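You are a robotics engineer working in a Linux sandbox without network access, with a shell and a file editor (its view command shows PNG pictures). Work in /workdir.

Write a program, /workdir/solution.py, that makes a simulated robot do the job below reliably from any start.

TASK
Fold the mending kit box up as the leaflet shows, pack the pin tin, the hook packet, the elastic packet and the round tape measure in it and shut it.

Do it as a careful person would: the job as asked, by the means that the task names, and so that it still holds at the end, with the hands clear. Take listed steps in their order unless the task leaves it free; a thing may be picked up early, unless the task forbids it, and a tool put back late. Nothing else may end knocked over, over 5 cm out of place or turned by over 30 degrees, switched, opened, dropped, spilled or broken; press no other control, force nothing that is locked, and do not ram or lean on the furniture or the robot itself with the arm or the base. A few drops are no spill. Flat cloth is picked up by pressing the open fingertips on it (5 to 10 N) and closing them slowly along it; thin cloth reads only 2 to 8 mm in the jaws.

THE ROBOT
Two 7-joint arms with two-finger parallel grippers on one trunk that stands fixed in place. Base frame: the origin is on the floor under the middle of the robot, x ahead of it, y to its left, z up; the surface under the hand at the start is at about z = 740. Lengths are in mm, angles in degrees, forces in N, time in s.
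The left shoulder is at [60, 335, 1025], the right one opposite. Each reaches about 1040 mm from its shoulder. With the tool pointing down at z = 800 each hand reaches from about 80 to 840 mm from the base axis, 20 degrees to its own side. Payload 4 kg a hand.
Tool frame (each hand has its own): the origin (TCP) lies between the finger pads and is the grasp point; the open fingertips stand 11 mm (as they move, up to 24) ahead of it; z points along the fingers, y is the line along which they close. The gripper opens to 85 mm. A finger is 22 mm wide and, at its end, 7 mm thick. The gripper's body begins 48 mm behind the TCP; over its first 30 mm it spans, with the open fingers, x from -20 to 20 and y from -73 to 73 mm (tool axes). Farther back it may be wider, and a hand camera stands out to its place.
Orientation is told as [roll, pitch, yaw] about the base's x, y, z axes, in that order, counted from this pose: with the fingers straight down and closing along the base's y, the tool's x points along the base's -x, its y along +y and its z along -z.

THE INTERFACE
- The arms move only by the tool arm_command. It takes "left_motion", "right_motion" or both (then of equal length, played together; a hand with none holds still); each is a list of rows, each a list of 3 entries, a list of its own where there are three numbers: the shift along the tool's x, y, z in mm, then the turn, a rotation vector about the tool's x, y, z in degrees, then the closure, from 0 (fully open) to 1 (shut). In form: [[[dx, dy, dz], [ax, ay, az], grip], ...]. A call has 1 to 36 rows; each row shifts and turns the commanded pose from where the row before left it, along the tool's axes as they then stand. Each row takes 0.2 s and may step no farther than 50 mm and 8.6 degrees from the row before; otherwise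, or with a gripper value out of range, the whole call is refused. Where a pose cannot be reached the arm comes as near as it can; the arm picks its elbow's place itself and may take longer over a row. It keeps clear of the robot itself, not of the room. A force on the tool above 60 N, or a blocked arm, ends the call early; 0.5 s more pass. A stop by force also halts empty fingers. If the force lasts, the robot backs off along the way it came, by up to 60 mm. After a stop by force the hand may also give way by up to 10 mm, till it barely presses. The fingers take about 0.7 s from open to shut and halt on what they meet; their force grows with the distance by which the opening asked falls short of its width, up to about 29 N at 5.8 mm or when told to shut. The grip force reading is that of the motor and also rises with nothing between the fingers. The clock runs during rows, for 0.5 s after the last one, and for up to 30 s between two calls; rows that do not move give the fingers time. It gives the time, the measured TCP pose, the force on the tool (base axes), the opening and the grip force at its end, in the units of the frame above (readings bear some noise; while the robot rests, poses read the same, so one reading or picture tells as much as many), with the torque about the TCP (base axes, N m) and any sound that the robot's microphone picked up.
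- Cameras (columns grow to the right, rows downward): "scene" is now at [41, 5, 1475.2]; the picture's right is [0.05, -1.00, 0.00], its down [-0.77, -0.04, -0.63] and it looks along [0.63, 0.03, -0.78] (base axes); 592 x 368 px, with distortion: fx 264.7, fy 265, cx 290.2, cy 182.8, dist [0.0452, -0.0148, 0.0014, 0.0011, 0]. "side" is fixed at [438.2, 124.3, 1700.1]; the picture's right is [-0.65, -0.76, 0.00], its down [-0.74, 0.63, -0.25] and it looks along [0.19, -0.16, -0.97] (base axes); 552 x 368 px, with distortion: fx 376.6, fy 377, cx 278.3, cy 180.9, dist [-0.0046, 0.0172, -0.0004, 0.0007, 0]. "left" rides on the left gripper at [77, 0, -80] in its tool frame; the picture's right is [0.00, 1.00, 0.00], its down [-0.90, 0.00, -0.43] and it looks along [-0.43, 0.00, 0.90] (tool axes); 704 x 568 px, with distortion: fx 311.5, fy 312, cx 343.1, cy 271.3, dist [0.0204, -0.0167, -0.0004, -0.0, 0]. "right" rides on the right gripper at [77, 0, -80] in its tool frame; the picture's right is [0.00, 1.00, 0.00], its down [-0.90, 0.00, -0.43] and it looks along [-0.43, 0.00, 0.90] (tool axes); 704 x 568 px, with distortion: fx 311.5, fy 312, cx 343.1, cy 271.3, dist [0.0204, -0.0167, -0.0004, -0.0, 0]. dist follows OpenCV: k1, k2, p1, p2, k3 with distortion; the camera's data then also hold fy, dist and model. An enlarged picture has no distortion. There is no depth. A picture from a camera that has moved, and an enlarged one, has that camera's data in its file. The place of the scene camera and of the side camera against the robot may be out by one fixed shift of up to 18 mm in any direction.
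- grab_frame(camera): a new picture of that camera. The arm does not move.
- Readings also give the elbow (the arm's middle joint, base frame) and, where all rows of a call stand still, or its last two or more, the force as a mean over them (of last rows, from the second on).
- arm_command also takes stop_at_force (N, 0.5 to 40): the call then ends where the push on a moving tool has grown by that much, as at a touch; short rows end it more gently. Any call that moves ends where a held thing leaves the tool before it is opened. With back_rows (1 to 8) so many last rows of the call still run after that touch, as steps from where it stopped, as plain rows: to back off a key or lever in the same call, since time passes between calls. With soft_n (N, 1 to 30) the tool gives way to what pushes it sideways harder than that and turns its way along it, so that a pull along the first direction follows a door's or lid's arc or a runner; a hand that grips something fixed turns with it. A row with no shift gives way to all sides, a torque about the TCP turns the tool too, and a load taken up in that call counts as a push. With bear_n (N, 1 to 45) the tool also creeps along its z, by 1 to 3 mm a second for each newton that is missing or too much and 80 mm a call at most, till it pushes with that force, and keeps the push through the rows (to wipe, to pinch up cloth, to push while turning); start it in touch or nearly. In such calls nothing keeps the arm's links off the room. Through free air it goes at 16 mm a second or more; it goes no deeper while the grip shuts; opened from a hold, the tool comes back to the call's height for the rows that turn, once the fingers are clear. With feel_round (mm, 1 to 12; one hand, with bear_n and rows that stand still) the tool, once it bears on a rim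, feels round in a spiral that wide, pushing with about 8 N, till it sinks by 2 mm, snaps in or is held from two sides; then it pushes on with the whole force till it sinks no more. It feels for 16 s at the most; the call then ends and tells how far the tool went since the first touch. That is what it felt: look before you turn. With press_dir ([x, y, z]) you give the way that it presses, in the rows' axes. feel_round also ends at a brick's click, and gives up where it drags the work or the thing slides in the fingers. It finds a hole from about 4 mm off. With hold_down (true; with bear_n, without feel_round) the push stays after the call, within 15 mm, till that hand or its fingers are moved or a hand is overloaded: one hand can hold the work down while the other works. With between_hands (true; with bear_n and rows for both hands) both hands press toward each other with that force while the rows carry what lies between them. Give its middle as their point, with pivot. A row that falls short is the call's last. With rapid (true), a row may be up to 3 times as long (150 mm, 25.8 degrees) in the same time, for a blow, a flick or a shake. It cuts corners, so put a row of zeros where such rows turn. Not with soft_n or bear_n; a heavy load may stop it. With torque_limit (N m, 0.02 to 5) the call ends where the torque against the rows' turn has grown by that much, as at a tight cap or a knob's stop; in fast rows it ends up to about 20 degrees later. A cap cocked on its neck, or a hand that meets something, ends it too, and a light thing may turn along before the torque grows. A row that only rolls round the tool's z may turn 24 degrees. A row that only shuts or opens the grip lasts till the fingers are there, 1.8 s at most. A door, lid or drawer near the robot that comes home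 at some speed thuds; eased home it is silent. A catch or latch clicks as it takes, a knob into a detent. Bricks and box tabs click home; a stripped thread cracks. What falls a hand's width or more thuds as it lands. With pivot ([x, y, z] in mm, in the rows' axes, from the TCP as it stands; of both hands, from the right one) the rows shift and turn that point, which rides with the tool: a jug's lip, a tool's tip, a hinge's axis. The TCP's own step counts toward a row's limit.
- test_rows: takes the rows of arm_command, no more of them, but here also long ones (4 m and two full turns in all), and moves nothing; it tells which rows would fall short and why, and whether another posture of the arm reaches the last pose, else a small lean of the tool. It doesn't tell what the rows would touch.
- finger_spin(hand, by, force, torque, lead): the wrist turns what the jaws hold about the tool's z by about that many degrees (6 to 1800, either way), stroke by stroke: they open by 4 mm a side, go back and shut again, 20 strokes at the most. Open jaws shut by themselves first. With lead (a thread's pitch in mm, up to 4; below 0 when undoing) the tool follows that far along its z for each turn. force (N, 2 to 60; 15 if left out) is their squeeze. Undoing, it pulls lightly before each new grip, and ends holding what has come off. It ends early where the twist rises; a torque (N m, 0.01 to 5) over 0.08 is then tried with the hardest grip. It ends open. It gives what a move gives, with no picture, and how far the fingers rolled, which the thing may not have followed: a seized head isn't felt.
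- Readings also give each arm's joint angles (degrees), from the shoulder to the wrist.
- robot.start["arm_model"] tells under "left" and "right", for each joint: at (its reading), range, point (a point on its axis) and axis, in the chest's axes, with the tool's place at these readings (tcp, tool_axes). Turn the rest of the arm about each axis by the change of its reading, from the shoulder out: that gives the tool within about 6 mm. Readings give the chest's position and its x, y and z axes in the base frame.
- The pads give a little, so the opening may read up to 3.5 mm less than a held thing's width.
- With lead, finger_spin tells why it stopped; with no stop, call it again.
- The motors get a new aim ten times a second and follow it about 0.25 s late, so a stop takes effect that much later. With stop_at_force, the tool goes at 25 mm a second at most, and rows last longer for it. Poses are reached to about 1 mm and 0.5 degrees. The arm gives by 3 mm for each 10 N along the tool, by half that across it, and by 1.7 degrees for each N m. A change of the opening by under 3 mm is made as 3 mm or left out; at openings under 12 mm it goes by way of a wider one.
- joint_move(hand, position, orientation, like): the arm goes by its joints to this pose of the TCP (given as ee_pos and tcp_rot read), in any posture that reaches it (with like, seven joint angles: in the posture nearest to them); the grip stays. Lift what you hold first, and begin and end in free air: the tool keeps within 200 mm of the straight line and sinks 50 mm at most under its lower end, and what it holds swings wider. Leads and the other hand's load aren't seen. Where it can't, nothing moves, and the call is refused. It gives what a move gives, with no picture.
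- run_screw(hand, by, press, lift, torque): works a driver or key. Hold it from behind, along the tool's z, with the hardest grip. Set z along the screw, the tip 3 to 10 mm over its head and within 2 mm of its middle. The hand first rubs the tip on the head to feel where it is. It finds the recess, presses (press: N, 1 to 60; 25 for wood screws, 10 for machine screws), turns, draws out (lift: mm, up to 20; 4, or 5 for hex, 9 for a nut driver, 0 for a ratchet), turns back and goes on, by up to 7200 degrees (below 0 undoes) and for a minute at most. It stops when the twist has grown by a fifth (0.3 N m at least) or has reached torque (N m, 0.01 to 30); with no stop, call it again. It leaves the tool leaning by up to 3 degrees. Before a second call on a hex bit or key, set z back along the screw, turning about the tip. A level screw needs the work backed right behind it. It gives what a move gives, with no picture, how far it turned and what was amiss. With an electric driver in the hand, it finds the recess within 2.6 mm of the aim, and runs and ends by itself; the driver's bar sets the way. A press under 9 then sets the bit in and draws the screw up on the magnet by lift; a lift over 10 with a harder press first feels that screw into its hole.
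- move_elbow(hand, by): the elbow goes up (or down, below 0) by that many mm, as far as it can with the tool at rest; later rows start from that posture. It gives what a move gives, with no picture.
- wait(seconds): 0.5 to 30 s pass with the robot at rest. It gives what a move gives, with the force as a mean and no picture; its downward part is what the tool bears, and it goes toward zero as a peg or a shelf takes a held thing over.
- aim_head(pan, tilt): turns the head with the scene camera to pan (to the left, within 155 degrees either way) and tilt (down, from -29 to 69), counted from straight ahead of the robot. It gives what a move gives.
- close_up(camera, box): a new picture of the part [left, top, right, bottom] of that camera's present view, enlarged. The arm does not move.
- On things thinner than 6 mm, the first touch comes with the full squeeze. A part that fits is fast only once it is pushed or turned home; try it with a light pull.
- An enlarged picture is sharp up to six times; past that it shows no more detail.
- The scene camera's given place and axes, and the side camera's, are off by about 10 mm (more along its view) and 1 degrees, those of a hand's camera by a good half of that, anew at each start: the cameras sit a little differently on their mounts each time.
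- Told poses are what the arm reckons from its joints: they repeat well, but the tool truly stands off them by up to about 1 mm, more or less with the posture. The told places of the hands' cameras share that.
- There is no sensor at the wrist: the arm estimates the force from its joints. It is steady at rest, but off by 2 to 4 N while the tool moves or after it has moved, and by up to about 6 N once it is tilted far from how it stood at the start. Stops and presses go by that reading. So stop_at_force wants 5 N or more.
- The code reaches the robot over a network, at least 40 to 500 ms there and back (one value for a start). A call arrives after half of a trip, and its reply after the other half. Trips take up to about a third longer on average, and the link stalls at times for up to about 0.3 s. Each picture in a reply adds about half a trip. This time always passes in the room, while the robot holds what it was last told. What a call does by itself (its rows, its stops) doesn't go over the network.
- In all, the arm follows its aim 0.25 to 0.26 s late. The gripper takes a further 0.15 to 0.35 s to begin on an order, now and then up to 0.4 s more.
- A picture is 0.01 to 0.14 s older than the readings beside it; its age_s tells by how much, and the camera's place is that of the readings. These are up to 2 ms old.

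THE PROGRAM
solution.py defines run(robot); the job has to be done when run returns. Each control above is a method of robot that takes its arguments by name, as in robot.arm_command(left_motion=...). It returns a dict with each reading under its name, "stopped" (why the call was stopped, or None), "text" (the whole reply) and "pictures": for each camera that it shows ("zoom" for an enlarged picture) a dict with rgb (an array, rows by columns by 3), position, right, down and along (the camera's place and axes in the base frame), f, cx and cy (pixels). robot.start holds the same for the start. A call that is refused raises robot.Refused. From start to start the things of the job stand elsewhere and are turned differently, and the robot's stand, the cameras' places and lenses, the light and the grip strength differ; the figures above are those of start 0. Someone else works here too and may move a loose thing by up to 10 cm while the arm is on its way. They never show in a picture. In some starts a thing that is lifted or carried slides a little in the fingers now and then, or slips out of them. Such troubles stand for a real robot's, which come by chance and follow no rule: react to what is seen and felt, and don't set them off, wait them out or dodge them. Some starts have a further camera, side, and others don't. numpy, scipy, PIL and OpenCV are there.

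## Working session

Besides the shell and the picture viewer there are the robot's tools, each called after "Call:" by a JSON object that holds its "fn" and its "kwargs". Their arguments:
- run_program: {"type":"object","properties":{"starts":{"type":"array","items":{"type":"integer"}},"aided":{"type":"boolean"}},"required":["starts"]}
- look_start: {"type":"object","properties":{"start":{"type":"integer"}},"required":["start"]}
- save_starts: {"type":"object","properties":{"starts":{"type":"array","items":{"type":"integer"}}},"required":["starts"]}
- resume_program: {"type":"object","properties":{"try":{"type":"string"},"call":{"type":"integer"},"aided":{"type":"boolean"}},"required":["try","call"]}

Start 0 reads:
time: 0.0
left_ee_pos: [518.7, 162.2, 1039.6]
left_tcp_rot: [0.0, 0.0, 0.0]
left_ft_force: [0.0, 0.0, 0.0]
left_wrist_torque: [0.0, 0.0, 0.0]
left_gripper_width: 85.1
left_gripper_force: 0.0
left_joint angles: [-2.7, 30.2, -39.2, 74.1, 18.7, 82.1, 144.9]
left_elbow: [267.9, 347.3, 1390.0]
right_ee_pos: [495.0, -224.2, 1051.1]
right_tcp_rot: [0.0, -0.1, 0.0]
right_ft_force: [0.0, 0.0, 0.0]
right_wrist_torque: [0.0, 0.0, 0.0]
right_gripper_width: 85.1
right_gripper_force: 0.1
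right_joint angles: [-23.8, 31.6, -63.6, 80.6, 28.1, 84.7, 141.3]
right_elbow: [254.1, -425.0, 1385.8]
chest position: [-0.0, 0.0, 1024.8]
chest axes: [[1.0, 0.0, 0.0], [0.0, 1.0, 0.0], [0.0, 0.0, 1.0]]
head pan, tilt: [2.9, 50.8]
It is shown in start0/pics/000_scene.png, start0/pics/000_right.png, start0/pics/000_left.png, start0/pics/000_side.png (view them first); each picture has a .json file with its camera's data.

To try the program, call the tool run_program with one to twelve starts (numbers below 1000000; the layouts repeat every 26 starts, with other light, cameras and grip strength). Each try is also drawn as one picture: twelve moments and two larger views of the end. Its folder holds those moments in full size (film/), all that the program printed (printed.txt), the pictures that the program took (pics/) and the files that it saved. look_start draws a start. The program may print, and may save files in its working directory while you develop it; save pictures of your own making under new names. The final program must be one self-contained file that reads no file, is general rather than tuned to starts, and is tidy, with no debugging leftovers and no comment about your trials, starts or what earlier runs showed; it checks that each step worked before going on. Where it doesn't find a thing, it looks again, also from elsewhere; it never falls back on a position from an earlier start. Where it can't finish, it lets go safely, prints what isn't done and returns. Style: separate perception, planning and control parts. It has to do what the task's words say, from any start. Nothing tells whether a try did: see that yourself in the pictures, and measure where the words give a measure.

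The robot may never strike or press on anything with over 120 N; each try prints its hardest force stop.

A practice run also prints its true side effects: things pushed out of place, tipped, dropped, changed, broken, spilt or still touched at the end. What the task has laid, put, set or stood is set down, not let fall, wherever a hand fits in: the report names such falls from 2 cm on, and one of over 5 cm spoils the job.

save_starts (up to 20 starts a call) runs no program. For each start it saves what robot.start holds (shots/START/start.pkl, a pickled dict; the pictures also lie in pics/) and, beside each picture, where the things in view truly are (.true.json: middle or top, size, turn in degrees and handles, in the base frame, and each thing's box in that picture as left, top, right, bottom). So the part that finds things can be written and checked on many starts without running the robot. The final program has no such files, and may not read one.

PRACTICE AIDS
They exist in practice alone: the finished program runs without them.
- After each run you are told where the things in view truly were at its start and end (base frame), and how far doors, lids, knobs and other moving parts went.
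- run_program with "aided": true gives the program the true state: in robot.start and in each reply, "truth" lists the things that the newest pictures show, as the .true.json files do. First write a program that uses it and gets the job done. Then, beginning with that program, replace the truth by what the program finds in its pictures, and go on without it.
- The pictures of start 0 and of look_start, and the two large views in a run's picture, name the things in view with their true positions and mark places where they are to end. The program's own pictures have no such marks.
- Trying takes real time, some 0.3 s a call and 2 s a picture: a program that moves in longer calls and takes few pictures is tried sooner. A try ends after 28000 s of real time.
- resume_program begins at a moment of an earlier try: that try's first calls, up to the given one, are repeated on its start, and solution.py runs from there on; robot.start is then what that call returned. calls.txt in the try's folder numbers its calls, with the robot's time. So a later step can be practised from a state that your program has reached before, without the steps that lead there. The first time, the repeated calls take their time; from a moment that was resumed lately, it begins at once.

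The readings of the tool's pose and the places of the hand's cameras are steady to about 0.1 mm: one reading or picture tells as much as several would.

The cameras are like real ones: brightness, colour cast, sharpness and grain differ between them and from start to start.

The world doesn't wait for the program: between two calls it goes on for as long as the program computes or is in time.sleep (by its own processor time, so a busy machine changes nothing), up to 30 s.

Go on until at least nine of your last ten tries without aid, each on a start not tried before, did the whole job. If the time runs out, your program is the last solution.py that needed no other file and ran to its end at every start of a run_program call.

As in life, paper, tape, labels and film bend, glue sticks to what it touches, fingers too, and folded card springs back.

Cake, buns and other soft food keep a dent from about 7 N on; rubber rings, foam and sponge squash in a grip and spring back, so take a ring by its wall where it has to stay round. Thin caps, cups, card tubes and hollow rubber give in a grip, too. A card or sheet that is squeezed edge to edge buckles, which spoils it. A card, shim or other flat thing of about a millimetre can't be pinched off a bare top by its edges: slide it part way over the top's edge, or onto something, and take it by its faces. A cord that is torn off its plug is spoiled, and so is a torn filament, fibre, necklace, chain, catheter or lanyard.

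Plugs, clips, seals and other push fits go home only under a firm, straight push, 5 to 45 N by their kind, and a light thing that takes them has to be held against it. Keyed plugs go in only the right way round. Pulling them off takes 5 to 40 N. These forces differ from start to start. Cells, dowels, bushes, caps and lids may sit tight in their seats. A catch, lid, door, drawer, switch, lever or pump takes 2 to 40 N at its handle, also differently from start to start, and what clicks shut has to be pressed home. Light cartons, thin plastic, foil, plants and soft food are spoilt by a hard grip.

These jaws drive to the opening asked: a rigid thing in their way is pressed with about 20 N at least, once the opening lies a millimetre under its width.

```bash
cd /workdir; ls -laR . | head -50; cat start0/pics/*.json; nproc; free -g; python3 -V; pip list 2>/dev/null
```

```text
.:
total 16
drwxr-xr-x  4 agent agent 4096 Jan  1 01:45 .
drwxr-xr-x 22 root  root  4096 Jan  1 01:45 ..
drwxr-xr-x  2 agent agent 4096 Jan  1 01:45 pics
drwxr-xr-x  3 agent agent 4096 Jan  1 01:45 start0

./pics:
total 8
drwxr-xr-x 2 agent agent 4096 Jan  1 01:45 .
drwxr-xr-x 4 agent agent 4096 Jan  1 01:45 ..

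./start0:
total 12
drwxr-xr-x 3 agent agent 4096 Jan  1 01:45 .
drwxr-xr-x 4 agent agent 4096 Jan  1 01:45 ..
drwxr-xr-x 2 agent agent 4096 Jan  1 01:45 pics

./start0/pics:
total 1772
drwxr-xr-x 2 agent agent   4096 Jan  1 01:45 .
drwxr-xr-x 3 agent agent   4096 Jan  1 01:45 ..
-rw-r--r-- 1 agent agent    270 Jan  1  1970 000_left.json
-rw-r--r-- 1 agent agent 561927 Jan  1  1970 000_left.png
-rw-r--r-- 1 agent agent    271 Jan  1  1970 000_right.json
-rw-r--r-- 1 agent agent 525715 Jan  1  1970 000_right.png
-rw-r--r-- 1 agent agent    269 Jan  1  1970 000_scene.json
-rw-r--r-- 1 agent agent 348912 Jan  1  1970 000_scene.png
-rw-r--r-- 1 agent agent    273 Jan  1  1970 000_side.json
-rw-r--r-- 1 agent agent 341971 Jan  1  1970 000_side.png
{"position": [441.3, 162.8, 1119.2], "right": [-0.0006, 1.0, 0.0007], "down": [0.9027, 0.0003, 0.4303], "along": [0.4303, 0.0009, -0.9027], "f": 311.5, "cx": 343.1, "cy": 271.3, "fy": 312.0, "dist": [0.0204, -0.0167, -0.0004, -0.0, 0], "model": "radial", "age_s": 0.081}{"position": [417.9, -224.5, 1130.7], "right": [-0.0014, 1.0, 0.0012], "down": [0.9019, 0.0007, 0.4318], "along": [0.4318, 0.0017, -0.9019], "f": 311.5, "cx": 343.1, "cy": 271.3, "fy": 312.0, "dist": [0.0204, -0.0167, -0.0004, -0.0, 0], "model": "radial", "age_s": 0.091}{"position": [41.0, 5.0, 1475.2], "right": [0.0509, -0.9987, 0.0], "down": [-0.774, -0.0395, -0.6319], "along": [0.6311, 0.0322, -0.7751], "f": 264.7, "cx": 290.2, "cy": 182.8, "fy": 265.0, "dist": [0.0452, -0.0148, 0.0014, 0.0011, 0], "model": "radial", "age_s": 0.08}{"position": [438.2, 124.3, 1700.1], "right": [-0.651, -0.7591, 0.0], "down": [-0.7351, 0.6304, -0.2492], "along": [0.1892, -0.1622, -0.9684], "f": 376.6, "cx": 278.3, "cy": 180.9, "fy": 377.0, "dist": [-0.0046, 0.0172, -0.0004, 0.0007, 0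], "model": "radial", "age_s": 0.1}2
               total        used        free      shared  buff/cache   available
Mem:               3           0           3           0           0           3
Swap:              0           0           0
Python 3.13.15
```

View /workdir/start0/pics/000_scene.png

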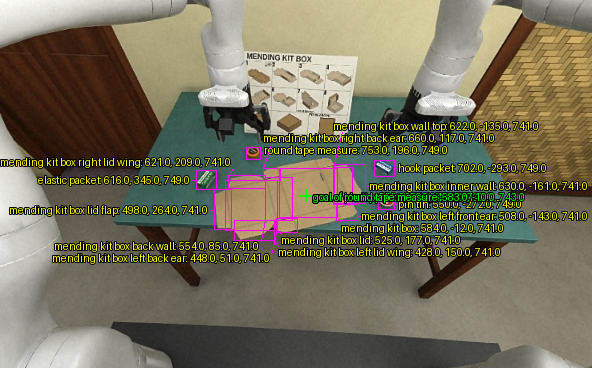

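View /workdir/start0/pics/000_right.png

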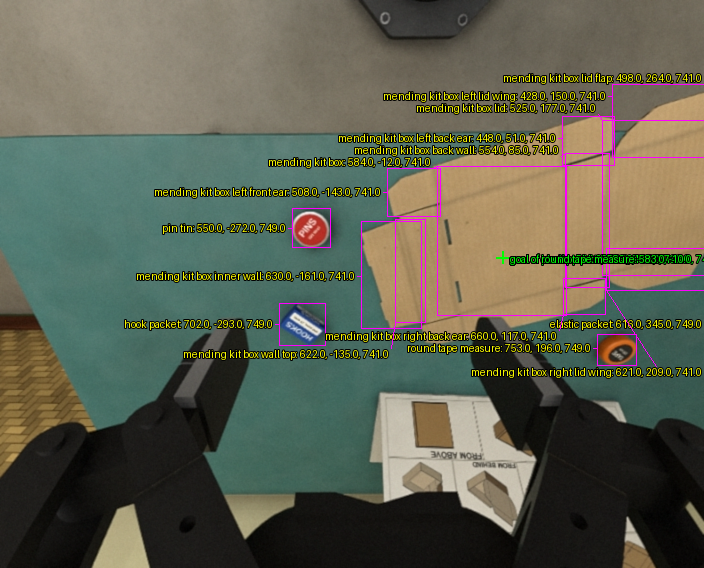

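View /workdir/start0/pics/000_left.png

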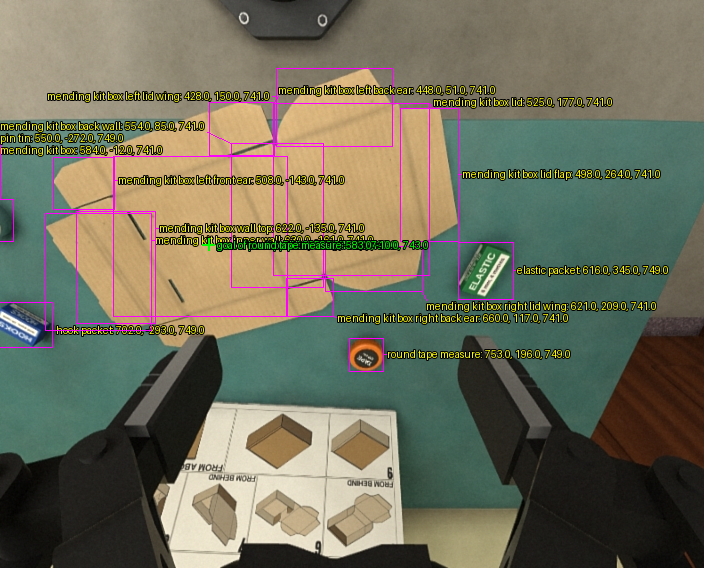

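View /workdir/start0/pics/000_side.png

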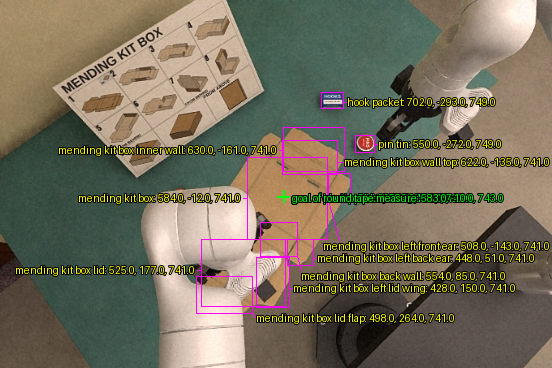

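Call:
{"fn": "save_starts", "kwargs": {"starts": [0,1,2,3,4,5,6,7,8,9,10,11,12,13,14,15,16,17,18,19]}}

```text
shots/0: start.pkl, pics/000_scene.true.json, pics/000_right.true.json, pics/000_left.true.json, pics/000_side.true.json
shots/1: start.pkl, pics/000_scene.true.json, pics/000_right.true.json, pics/000_left.true.json, pics/000_side.true.json
shots/2: start.pkl, pics/000_scene.true.json, pics/000_right.true.json, pics/000_left.true.json, pics/000_side.true.json
shots/3: start.pkl, pics/000_scene.true.json, pics/000_right.true.json, pics/000_left.true.json, pics/000_side.true.json
shots/4: start.pkl, pics/000_scene.true.json, pics/000_right.true.json, pics/000_left.true.json, pics/000_side.true.json
shots/5: start.pkl, pics/000_scene.true.json, pics/000_right.true.json, pics/000_left.true.json, pics/000_side.true.json
shots/6: start.pkl, pics/000_scene.true.json, pics/000_right.true.json, pics/000_left.true.json, pics/000_side.true.json
shots/7: start.pkl, pics/000_scene.true.json, pics/000_right.true.json, pics/000_left.true.json, pics/000_side.true.json
shots/8: start.pkl, pics/000_scene.true.json, pics/000_right.true.json, pics/000_left.true.json, pics/000_side.true.json
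shots/9: start.pkl, pics/000_scene.true.json, pics/000_right.true.json, pics/000_left.true.json, pics/000_side.true.json
shots/10: start.pkl, pics/000_scene.true.json, pics/000_right.true.json, pics/000_left.true.json, pics/000_side.true.json
shots/11: start.pkl, pics/000_scene.true.json, pics/000_right.true.json, pics/000_left.true.json, pics/000_side.true.json
shots/12: start.pkl, pics/000_scene.true.json, pics/000_right.true.json, pics/000_left.true.json, pics/000_side.true.json
shots/13: start.pkl, pics/000_scene.true.json, pics/000_right.true.json, pics/000_left.true.json, pics/000_side.true.json
shots/14: start.pkl, pics/000_scene.true.json, pics/000_right.true.json, pics/000_left.true.json, pics/000_side.true.json
shots/15: start.pkl, pics/000_scene.true.json, pics/000_right.true.json, pics/000_left.true.json, pics/000_side.true.json
shots/16: start.pkl, pics/000_scene.true.json, pics/000_right.true.json, pics/000_left.true.json, pics/000_side.true.json
shots/17: start.pkl, pics/000_scene.true.json, pics/000_right.true.json, pics/000_left.true.json, pics/000_side.true.json
shots/18: start.pkl, pics/000_scene.true.json, pics/000_right.true.json, pics/000_left.true.json, pics/000_side.true.json
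shots/19: start.pkl, pics/000_scene.true.json, pics/000_right.true.json, pics/000_left.true.json, pics/000_side.true.json
```

```bash
cd /workdir; cat > solution.py <<'EOF'
import numpy as np
from PIL import Image
def run(robot):
    print({k:(v if k not in ('pictures',) else list(v)) for k,v in robot.start.items()})
    print([a for a in dir(robot) if not a.startswith('_')])
    r=robot.close_up(camera="scene", box=[235,40,365,140])
    print(r['text'])
    r=robot.close_up(camera="side", box=[50,0,270,180])
    r=robot.close_up(camera="left", box=[40,50,480,360])
    r=robot.close_up(camera="left", box=[40,140,240,360])
    r=robot.close_up(camera="left", box=[200,50,480,310])
EOF
python3 -c "import numpy, scipy, cv2, PIL; print(numpy.__version__, scipy.__version__, cv2.__version__, PIL.__version__)"; python3 -c "import matplotlib"; python3 -c "import mujoco"
```

```text
2.3.5 1.16.1 4.12.0 12.3.0Traceback (most recent call last):
  File "<string>", line 1, in <module>
    import matplotlib
ModuleNotFoundError: No module named 'matplotlib'
```

Call:
{"fn": "run_program", "kwargs": {"starts": [0], "aided": true}}

```text
start 0: the program ran to its end; ended at 2 s after 5 calls; force stops 0; side effects: none; picture: runs/002_start0/film.png
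truly, at the start (base frame, mm): mending kit box middle [584.0, -12.0, 741.0], turned 17.0 degrees; pin tin middle [550.0, -272.0, 749.0], turned 139.0 degrees; mending kit box inside top [583.0, -10.0, 743.0], turned 17.0 degrees; hook packet middle [702.0, -293.0, 749.0], turned -131.0 degrees; elastic packet middle [616.0, 345.0, 749.0], turned 161.0 degrees; round tape measure middle [753.0, 196.0, 749.0], turned -124.0 degrees; mending kit box lid middle [525.0, 177.0, 741.0], turned to -0.0 degrees (shut 90.0, open 0.0); mending kit box back wall middle [554.0, 85.0, 741.0], turned to -0.0 degrees (shut 90.0, open 0.0); mending kit box left lid wing middle [428.0, 150.0, 741.0], turned to 0.0 degrees (shut 90.0, open 0.0); mending kit box lid flap middle [498.0, 264.0, 741.0], turned to 0.0 degrees (shut 90.0, open 0.0); mending kit box right lid wing middle [621.0, 209.0, 741.0], turned to 0.0 degrees (shut 90.0, open 0.0); mending kit box left front ear middle [508.0, -143.0, 741.0], turned to -0.0 degrees (shut 90.0, open 0.0); mending kit box left back ear middle [448.0, 51.0, 741.0], turned to 0.0 degrees (shut 90.0, open 0.0); mending kit box right back ear middle [660.0, 117.0, 741.0], turned to 0.0 degrees (shut 90.0, open 0.0); mending kit box inner wall middle [630.0, -161.0, 741.0], turned to -0.0 degrees (shut 90.0, open 0.0); mending kit box wall top middle [622.0, -135.0, 741.0], turned to -0.0 degrees (shut 90.0, open 0.0)
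truly, at the end (base frame, mm): mending kit box middle [584.0, -12.0, 741.0], turned 17.0 degrees; pin tin middle [550.0, -272.0, 749.0], turned 139.0 degrees; mending kit box inside top [583.0, -10.0, 743.0], turned 17.0 degrees; hook packet middle [702.0, -293.0, 749.0], turned -131.0 degrees; elastic packet middle [616.0, 345.0, 749.0], turned 161.0 degrees; round tape measure middle [753.0, 196.0, 749.0], turned -124.0 degrees; mending kit box lid middle [525.0, 177.0, 741.0], turned to -0.0 degrees (shut 90.0, open 0.0); mending kit box back wall middle [554.0, 85.0, 741.0], turned to -0.0 degrees (shut 90.0, open 0.0); mending kit box left lid wing middle [428.0, 150.0, 741.0], turned to 0.0 degrees (shut 90.0, open 0.0); mending kit box lid flap middle [498.0, 264.0, 741.0], turned to 0.0 degrees (shut 90.0, open 0.0); mending kit box right lid wing middle [621.0, 209.0, 741.0], turned to 0.0 degrees (shut 90.0, open 0.0); mending kit box left front ear middle [508.0, -143.0, 741.0], turned to -0.0 degrees (shut 90.0, open 0.0); mending kit box left back ear middle [448.0, 51.0, 741.0], turned to 0.0 degrees (shut 90.0, open 0.0); mending kit box right back ear middle [660.0, 117.0, 741.0], turned to 0.0 degrees (shut 90.0, open 0.0); mending kit box inner wall middle [630.0, -161.0, 741.0], turned to -0.0 degrees (shut 90.0, open 0.0); mending kit box wall top middle [622.0, -135.0, 741.0], turned to -0.0 degrees (shut 90.0, open 0.0)
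truly, parts that move: mending kit box lid turns from 90 (shut) to 0 (open) degrees: -0 at the start, -0 to -0 on the way, -0 at the end; mending kit box back wall turns from 90 (shut) to 0 (open) degrees: -0 at the start, -0 to -0 on the way, -0 at the end; mending kit box left lid wing turns from 90 (shut) to 0 (open) degrees: 0 at the start, 0 to 0 on the way, 0 at the end; mending kit box lid flap turns from 90 (shut) to 0 (open) degrees: 0 at the start, 0 to 0 on the way, 0 at the end; mending kit box right lid wing turns from 90 (shut) to 0 (open) degrees: 0 at the start, 0 to 0 on the way, 0 at the end; mending kit box left front ear turns from 90 (shut) to 0 (open) degrees: -0 at the start, -0 to -0 on the way, -0 at the end; mending kit box left back ear turns from 90 (shut) to 0 (open) degrees: 0 at the start, 0 to 0 on the way, 0 at the end; mending kit box right back ear turns from 90 (shut) to 0 (open) degrees: 0 at the start, 0 to 0 on the way, 0 at the end
41.0], 'now': -0.0, 'shut_open': [90.0, 0.0]}, {'name': 'mending kit box left back ear', 'centre': [448.0, 51.0, 741.0], 'handles': [[451.0, 74.0, 741.0]], 'moves': 'turns', 'axis': [0.95, 0.3, 0.0], 'pivot': [455.0, 25.0, 741.0], 'now': 0.0, 'shut_open': [90.0, 0.0]}, {'name': 'mending kit box right back ear', 'centre': [660.0, 117.0, 741.0], 'handles': [[650.0, 136.0, 741.0]], 'moves': 'turns', 'axis': [0.95, 0.3, 0.0], 'pivot': [669.0, 91.0, 741.0], 'now': 0.0, 'shut_open': [90.0, 0.0]}, {'name': 'mending kit box inner wall', 'centre': [630.0, -161.0, 741.0], 'handles': [[635.0, -177.0, 741.0]], 'moves': 'turns', 'axis': [-0.95, -0.3, 0.0], 'pivot': [623.0, -138.0, 741.0], 'now': -0.0, 'shut_open': [90.0, 0.0]}, {'name': 'mending kit box wall top', 'centre': [622.0, -135.0, 741.0], 'moves': 'turns',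 'axis': [-0.95, -0.3, 0.0], 'pivot': [621.0, -132.0, 741.0], 'now': -0.0, 'shut_open': [90.0, 0.0]}], 'pictures': ['scene', 'right', 'left', 'side'], 'arm_model': {'left': {'at': [-2.74, 30.2, -39.23, 74.09, 18.72, 82.1, 144.88], 'range': [[-175.0, 175.0], [-126.0, 126.0], [-175.0, 175.0], [2.0, 145.0], [-175.0, 175.0], [-117.0, 117.0], [-175.0, 175.0]], 'point': [[60.0, 330.0, -128.4], [59.7, 335.4, 0.0], [165.2, 346.8, 181.8], [267.6, 346.7, 365.7], [433.2, 222.8, 339.0], [518.9, 162.3, 324.4], [518.7, 162.1, 156.9]], 'axis': [[0.0, 0.0, -1.0], [-0.0478, 0.9989, 0.0], [0.5025, 0.024, 0.8643], [0.5089, 0.7999, -0.3181], [0.8099, -0.5701, -0.1378], [0.5756, 0.8178, -0.0003], [-0.0005, 0.0, -1.0]], 'slides': [False, False, False, False, False, False, False], 'tcp': [518.6, 162.1, 14.9], 'tool_axes': [[-1.0, 0.0003, 0.0005], [0.0003, 1.0, 0.0], [-0.0005, 0.0, -1.0]]}, 'right': {'at': [-23.77, 31.61, -63.56, 80.58, 28.15, 84.7, 141.28], 'range': [[-175.0, 175.0], [-126.0, 126.0], [-175.0, 175.0], [2.0, 145.0], [-175.0, 175.0], [-117.0, 117.0], [-175.0, 175.0]], 'point': [[60.0, -330.0, -128.4], [57.8, -334.9, 0.0], [156.2, -385.2, 179.2], [253.8, -425.1, 361.3], [412.4, -290.7, 345.4], [494.6, -224.5, 335.7], [494.7, -224.3, 168.3]], 'axis': [[0.0, 0.0, 1.0], [0.4031, 0.9152, 0.0], [-0.4797, 0.2113, -0.8516], [-0.5184, 0.7148, 0.4694], [-0.7769, -0.6231, 0.0908], [-0.6257, 0.7801, -0.0005], [-0.0015, -0.0006, 1.0]], 'slides': [False, False, False, False, False, False, False], 'tcp': [495.0, -224.2, 26.2], 'tool_axes': [[-1.0, -0.0003, -0.0015], [-0.0003, 1.0, 0.0006], [0.0015, 0.0006, -1.0]]}}}
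['Refused', 'start']
3.78 times; it has an f, cx and cy of its own
```

```bash
cd /workdir; ls -R runs | head -60; cat runs/002_start0/calls.txt; python3 -c "
import pickle
d=pickle.load(open('shots/0/start.pkl','rb'))
print(d.keys())
print(d['text'])
"; cat shots/0/pics/000_left.true.json; echo; cat shots/0/pics/000_scene.true.json
```

```text
runs:
002_start0

runs/002_start0:
calls.txt
film
film.png
pics
printed.txt
solution.py

runs/002_start0/film:
00_0s.png
01_0s.png
02_0s.png
03_0s.png
04_0s.png
05_0s.png
06_2s.png
07_2s.png
08_2s.png
09_2s.png
10_2s.png
11_2s.png

runs/002_start0/pics:
000_left.json
000_left.png
000_right.json
000_right.png
000_scene.json
000_scene.png
000_side.json
000_side.png
001_zoom.json
001_zoom.png
002_zoom.json
002_zoom.png
003_zoom.json
003_zoom.png
004_zoom.json
004_zoom.png
005_zoom.json
005_zoom.png
1 0.2 s close_up
2 0.5 s close_up
3 0.9 s close_up
4 1.2 s close_up
5 1.6 s close_up
dict_keys(['stopped', 'text', 'time', 'left_ee_pos', 'left_tcp_rot', 'left_ft_force', 'left_wrist_torque', 'left_gripper_width', 'left_gripper_force', 'left_joint angles', 'left_elbow', 'right_ee_pos', 'right_tcp_rot', 'right_ft_force', 'right_wrist_torque', 'right_gripper_width', 'right_gripper_force', 'right_joint angles', 'right_elbow', 'chest position', 'chest axes', 'head pan, tilt', 'pictures', 'arm_model'])
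time: 0.0
left_ee_pos: [518.7, 162.2, 1039.6]
left_tcp_rot: [0.0, 0.0, 0.0]
left_ft_force: [0.0, 0.0, 0.0]
left_wrist_torque: [0.0, 0.0, 0.0]
left_gripper_width: 85.1
left_gripper_force: 0.0
left_joint angles: [-2.7, 30.2, -39.2, 74.1, 18.7, 82.1, 144.9]
left_elbow: [267.9, 347.3, 1390.0]
right_ee_pos: [495.0, -224.2, 1051.1]
right_tcp_rot: [0.0, -0.1, 0.0]
right_ft_force: [0.0, 0.0, 0.0]
right_wrist_torque: [0.0, 0.0, 0.0]
right_gripper_width: 85.1
right_gripper_force: 0.1
right_joint angles: [-23.8, 31.6, -63.6, 80.6, 28.1, 84.7, 141.3]
right_elbow: [254.1, -425.0, 1385.8]
chest position: [-0.0, 0.0, 1024.8]
chest axes: [[1.0, 0.0, 0.0], [0.0, 1.0, 0.0], [0.0, 0.0, 1.0]]
head pan, tilt: [2.9, 50.8]
{"time_s": 0.0, "things": [{"name": "mending kit box", "centre": [584.0, -12.0, 741.0], "size": [173.0, 153.0, 3.0], "yaw": 17.0, "tilt": 0, "foot_top_z": [740.0, 743.0], "box": [113, 156, 287, 316]}, {"name": "pin tin", "centre": [550.0, -272.0, 749.0], "size": [48.0, 48.0, 18.0], "yaw": 139.0, "tilt": 0, "foot_top_z": [740.0, 758.0], "box": [-41, 199, 13, 241]}, {"name": "mending kit box inside", "top": [583.0, -10.0, 743.0], "size": [146.0, 116.0], "yaw": 17.0}, {"name": "hook packet", "centre": [702.0, -293.0, 749.0], "size": [56.0, 38.0, 18.0], "yaw": -131.0, "tilt": 0, "foot_top_z": [740.0, 758.0], "box": [-7, 302, 52, 347]}, {"name": "elastic packet", "centre": [616.0, 345.0, 749.0], "size": [66.0, 36.0, 18.0], "yaw": 161.0, "tilt": 0, "foot_top_z": [740.0, 758.0], "box": [458, 242, 513, 299]}, {"name": "round tape measure", "centre": [753.0, 196.0, 749.0], "size": [50.0, 50.0, 18.0], "yaw": -124.0, "tilt": 0, "foot_top_z": [740.0, 758.0], "box": [349, 338, 383, 371]}, {"name": "mending kit box lid", "centre": [525.0, 177.0, 741.0], "moves": "turns", "axis": [0.95, 0.3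, 0.0], "pivot": [547.0, 108.0, 741.0], "now": -0.0, "shut_open": [90.0, 0.0], "box": [273, 103, 429, 275]}, {"name": "mending kit box back wall", "centre": [554.0, 85.0, 741.0], "moves": "turns", "axis": [0.95, 0.3, 0.0], "pivot": [561.0, 61.0, 741.0], "now": -0.0, "shut_open": [90.0, 0.0], "box": [231, 143, 323, 287]}, {"name": "mending kit box left lid wing", "centre": [428.0, 150.0, 741.0], "handles": [[411.0, 156.0, 741.0]], "moves": "turns", "axis": [-0.3, 0.95, 0.0], "pivot": [447.0, 152.0, 741.0], "now": 0.0, "shut_open": [90.0, 0.0], "box": [276, 68, 392, 146]}, {"name": "mending kit box lid flap", "centre": [498.0, 264.0, 741.0], "handles": [[494.0, 276.0, 741.0]], "moves": "turns", "axis": [0.95, 0.3, 0.0], "pivot": [504.0, 245.0, 741.0], "now": 0.0, "shut_open": [90.0, 0.0], "box": [400, 108, 458, 241]}, {"name": "mending kit box right lid wing", "centre": [621.0, 209.0, 741.0], "handles": [[631.0, 224.0, 741.0]], "moves": "turns", "axis": [0.3, -0.95, 0.0], "pivot": [604.0, 201.0, 741.0], "now": 0.0, "shut_open": [90.0, 0.0], "box": [325, 246, 422, 291]}, {"name": "mending kit box left front ear", "centre": [508.0, -143.0, 741.0], "handles": [[525.0, -161.0, 741.0]], "moves": "turns", "axis": [-0.95, -0.3, 0.0], "pivot": [499.0, -115.0, 741.0], "now": -0.0, "shut_open": [90.0, 0.0], "box": [53, 157, 114, 209]}, {"name": "mending kit box left back ear", "centre": [448.0, 51.0, 741.0], "handles": [[451.0, 74.0, 741.0]], "moves": "turns", "axis": [0.95, 0.3, 0.0], "pivot": [455.0, 25.0, 741.0], "now": 0.0, "shut_open": [90.0, 0.0], "box": [209, 102, 274, 155]}, {"name": "mending kit box right back ear", "centre": [660.0, 117.0, 741.0], "handles": [[650.0, 136.0, 741.0]], "moves": "turns", "axis": [0.95, 0.3, 0.0], "pivot": [669.0, 91.0, 741.0], "now": 0.0, "shut_open":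 [90.0, 0.0], "box": [286, 278, 333, 316]}, {"name": "mending kit box inner wall", "centre": [630.0, -161.0, 741.0], "handles": [[635.0, -177.0, 741.0]], "moves": "turns", "axis": [-0.95, -0.3, 0.0], "pivot": [623.0, -138.0, 741.0], "now": -0.0, "shut_open": [90.0, 0.0], "box": [45, 213, 151, 330]}, {"name": "mending kit box wall top", "centre": [622.0, -135.0, 741.0], "moves": "turns", "axis": [-0.95, -0.3, 0.0], "pivot": [621.0, -132.0, 741.0], "now": -0.0, "shut_open": [90.0, 0.0], "box": [76, 211, 155, 323]}]}
{"time_s": 0.0, "things": [{"name": "mending kit box", "centre": [584.0, -12.0, 741.0], "size": [173.0, 153.0, 3.0], "yaw": 17.0, "tilt": 0, "foot_top_z": [740.0, 743.0], "box": [279, 168, 337, 217]}, {"name": "pin tin", "centre": [550.0, -272.0, 749.0], "size": [48.0, 48.0, 18.0], "yaw": 139.0, "tilt": 0, "foot_top_z": [740.0, 758.0], "box": [378, 194, 394, 209]}, {"name": "mending kit box inside", "top": [583.0, -10.0, 743.0], "size": [146.0, 116.0], "yaw": 17.0}, {"name": "hook packet", "centre": [702.0, -293.0, 749.0], "size": [56.0, 38.0, 18.0], "yaw": -131.0, "tilt": 0, "foot_top_z": [740.0, 758.0], "box": [374, 160, 394, 176]}, {"name": "elastic packet", "centre": [616.0, 345.0, 749.0], "size": [66.0, 36.0, 18.0], "yaw": 161.0, "tilt": 0, "foot_top_z": [740.0, 758.0], "box": [196, 170, 216, 189]}, {"name": "round tape measure", "centre": [753.0, 196.0, 749.0], "size": [50.0, 50.0, 18.0], "yaw": -124.0, "tilt": 0, "foot_top_z": [740.0, 758.0], "box": [246, 147, 260, 159]}, {"name": "mending kit box lid", "centre": [525.0, 177.0, 741.0], "moves": "turns", "axis": [0.95, 0.3, 0.0], "pivot": [547.0, 108.0, 741.0], "now": -0.0, "shut_open": [90.0, 0.0], "box": [225, 180, 277, 230]}, {"name": "mending kit box back wall", "centre": [554.0, 85.0, 741.0], "moves":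 "turns", "axis": [0.95, 0.3, 0.0], "pivot": [561.0, 61.0, 741.0], "now": -0.0, "shut_open": [90.0, 0.0], "box": [265, 177, 292, 220]}, {"name": "mending kit box left lid wing", "centre": [428.0, 150.0, 741.0], "handles": [[411.0, 156.0, 741.0]], "moves": "turns", "axis": [-0.3, 0.95, 0.0], "pivot": [447.0, 152.0, 741.0], "now": 0.0, "shut_open": [90.0, 0.0], "box": [234, 220, 274, 240]}, {"name": "mending kit box lid flap", "centre": [498.0, 264.0, 741.0], "handles": [[494.0, 276.0, 741.0]], "moves": "turns", "axis": [0.95, 0.3, 0.0], "pivot": [504.0, 245.0, 741.0], "now": 0.0, "shut_open": [90.0, 0.0], "box": [214, 189, 231, 229]}, {"name": "mending kit box right lid wing", "centre": [621.0, 209.0, 741.0], "handles": [[631.0, 224.0, 741.0]], "moves": "turns", "axis": [0.3, -0.95, 0.0], "pivot": [604.0, 201.0, 741.0], "now": 0.0, "shut_open": [90.0, 0.0], "box": [228, 175, 265, 188]}, {"name": "mending kit box left front ear", "centre": [508.0, -143.0, 741.0], "handles": [[525.0, -161.0, 741.0]], "moves": "turns", "axis": [-0.95, -0.3, 0.0], "pivot": [499.0, -115.0, 741.0], "now": -0.0, "shut_open": [90.0, 0.0], "box": [336, 204, 357, 220]}, {"name": "mending kit box left back ear", "centre": [448.0, 51.0, 741.0], "handles": [[451.0, 74.0, 741.0]], "moves": "turns", "axis": [0.95, 0.3, 0.0], "pivot": [455.0, 25.0, 741.0], "now": 0.0, "shut_open": [90.0, 0.0], "box": [276, 218, 297, 232]}, {"name": "mending kit box right back ear", "centre": [660.0, 117.0, 741.0], "handles": [[650.0, 136.0, 741.0]], "moves": "turns", "axis": [0.95, 0.3, 0.0], "pivot": [669.0, 91.0, 741.0], "now": 0.0, "shut_open": [90.0, 0.0], "box": [263, 168, 280, 180]}, {"name": "mending kit box inner wall", "centre": [630.0, -161.0, 741.0], "handles": [[635.0, -177.0, 741.0]], "moves": "turns", "axis":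 [-0.95, -0.3, 0.0], "pivot": [623.0, -138.0, 741.0], "now": -0.0, "shut_open": [90.0, 0.0], "box": [334, 164, 365, 203]}, {"name": "mending kit box wall top", "centre": [622.0, -135.0, 741.0], "moves": "turns", "axis": [-0.95, -0.3, 0.0], "pivot": [621.0, -132.0, 741.0], "now": -0.0, "shut_open": [90.0, 0.0], "box": [333, 167, 352, 204]}]}
```

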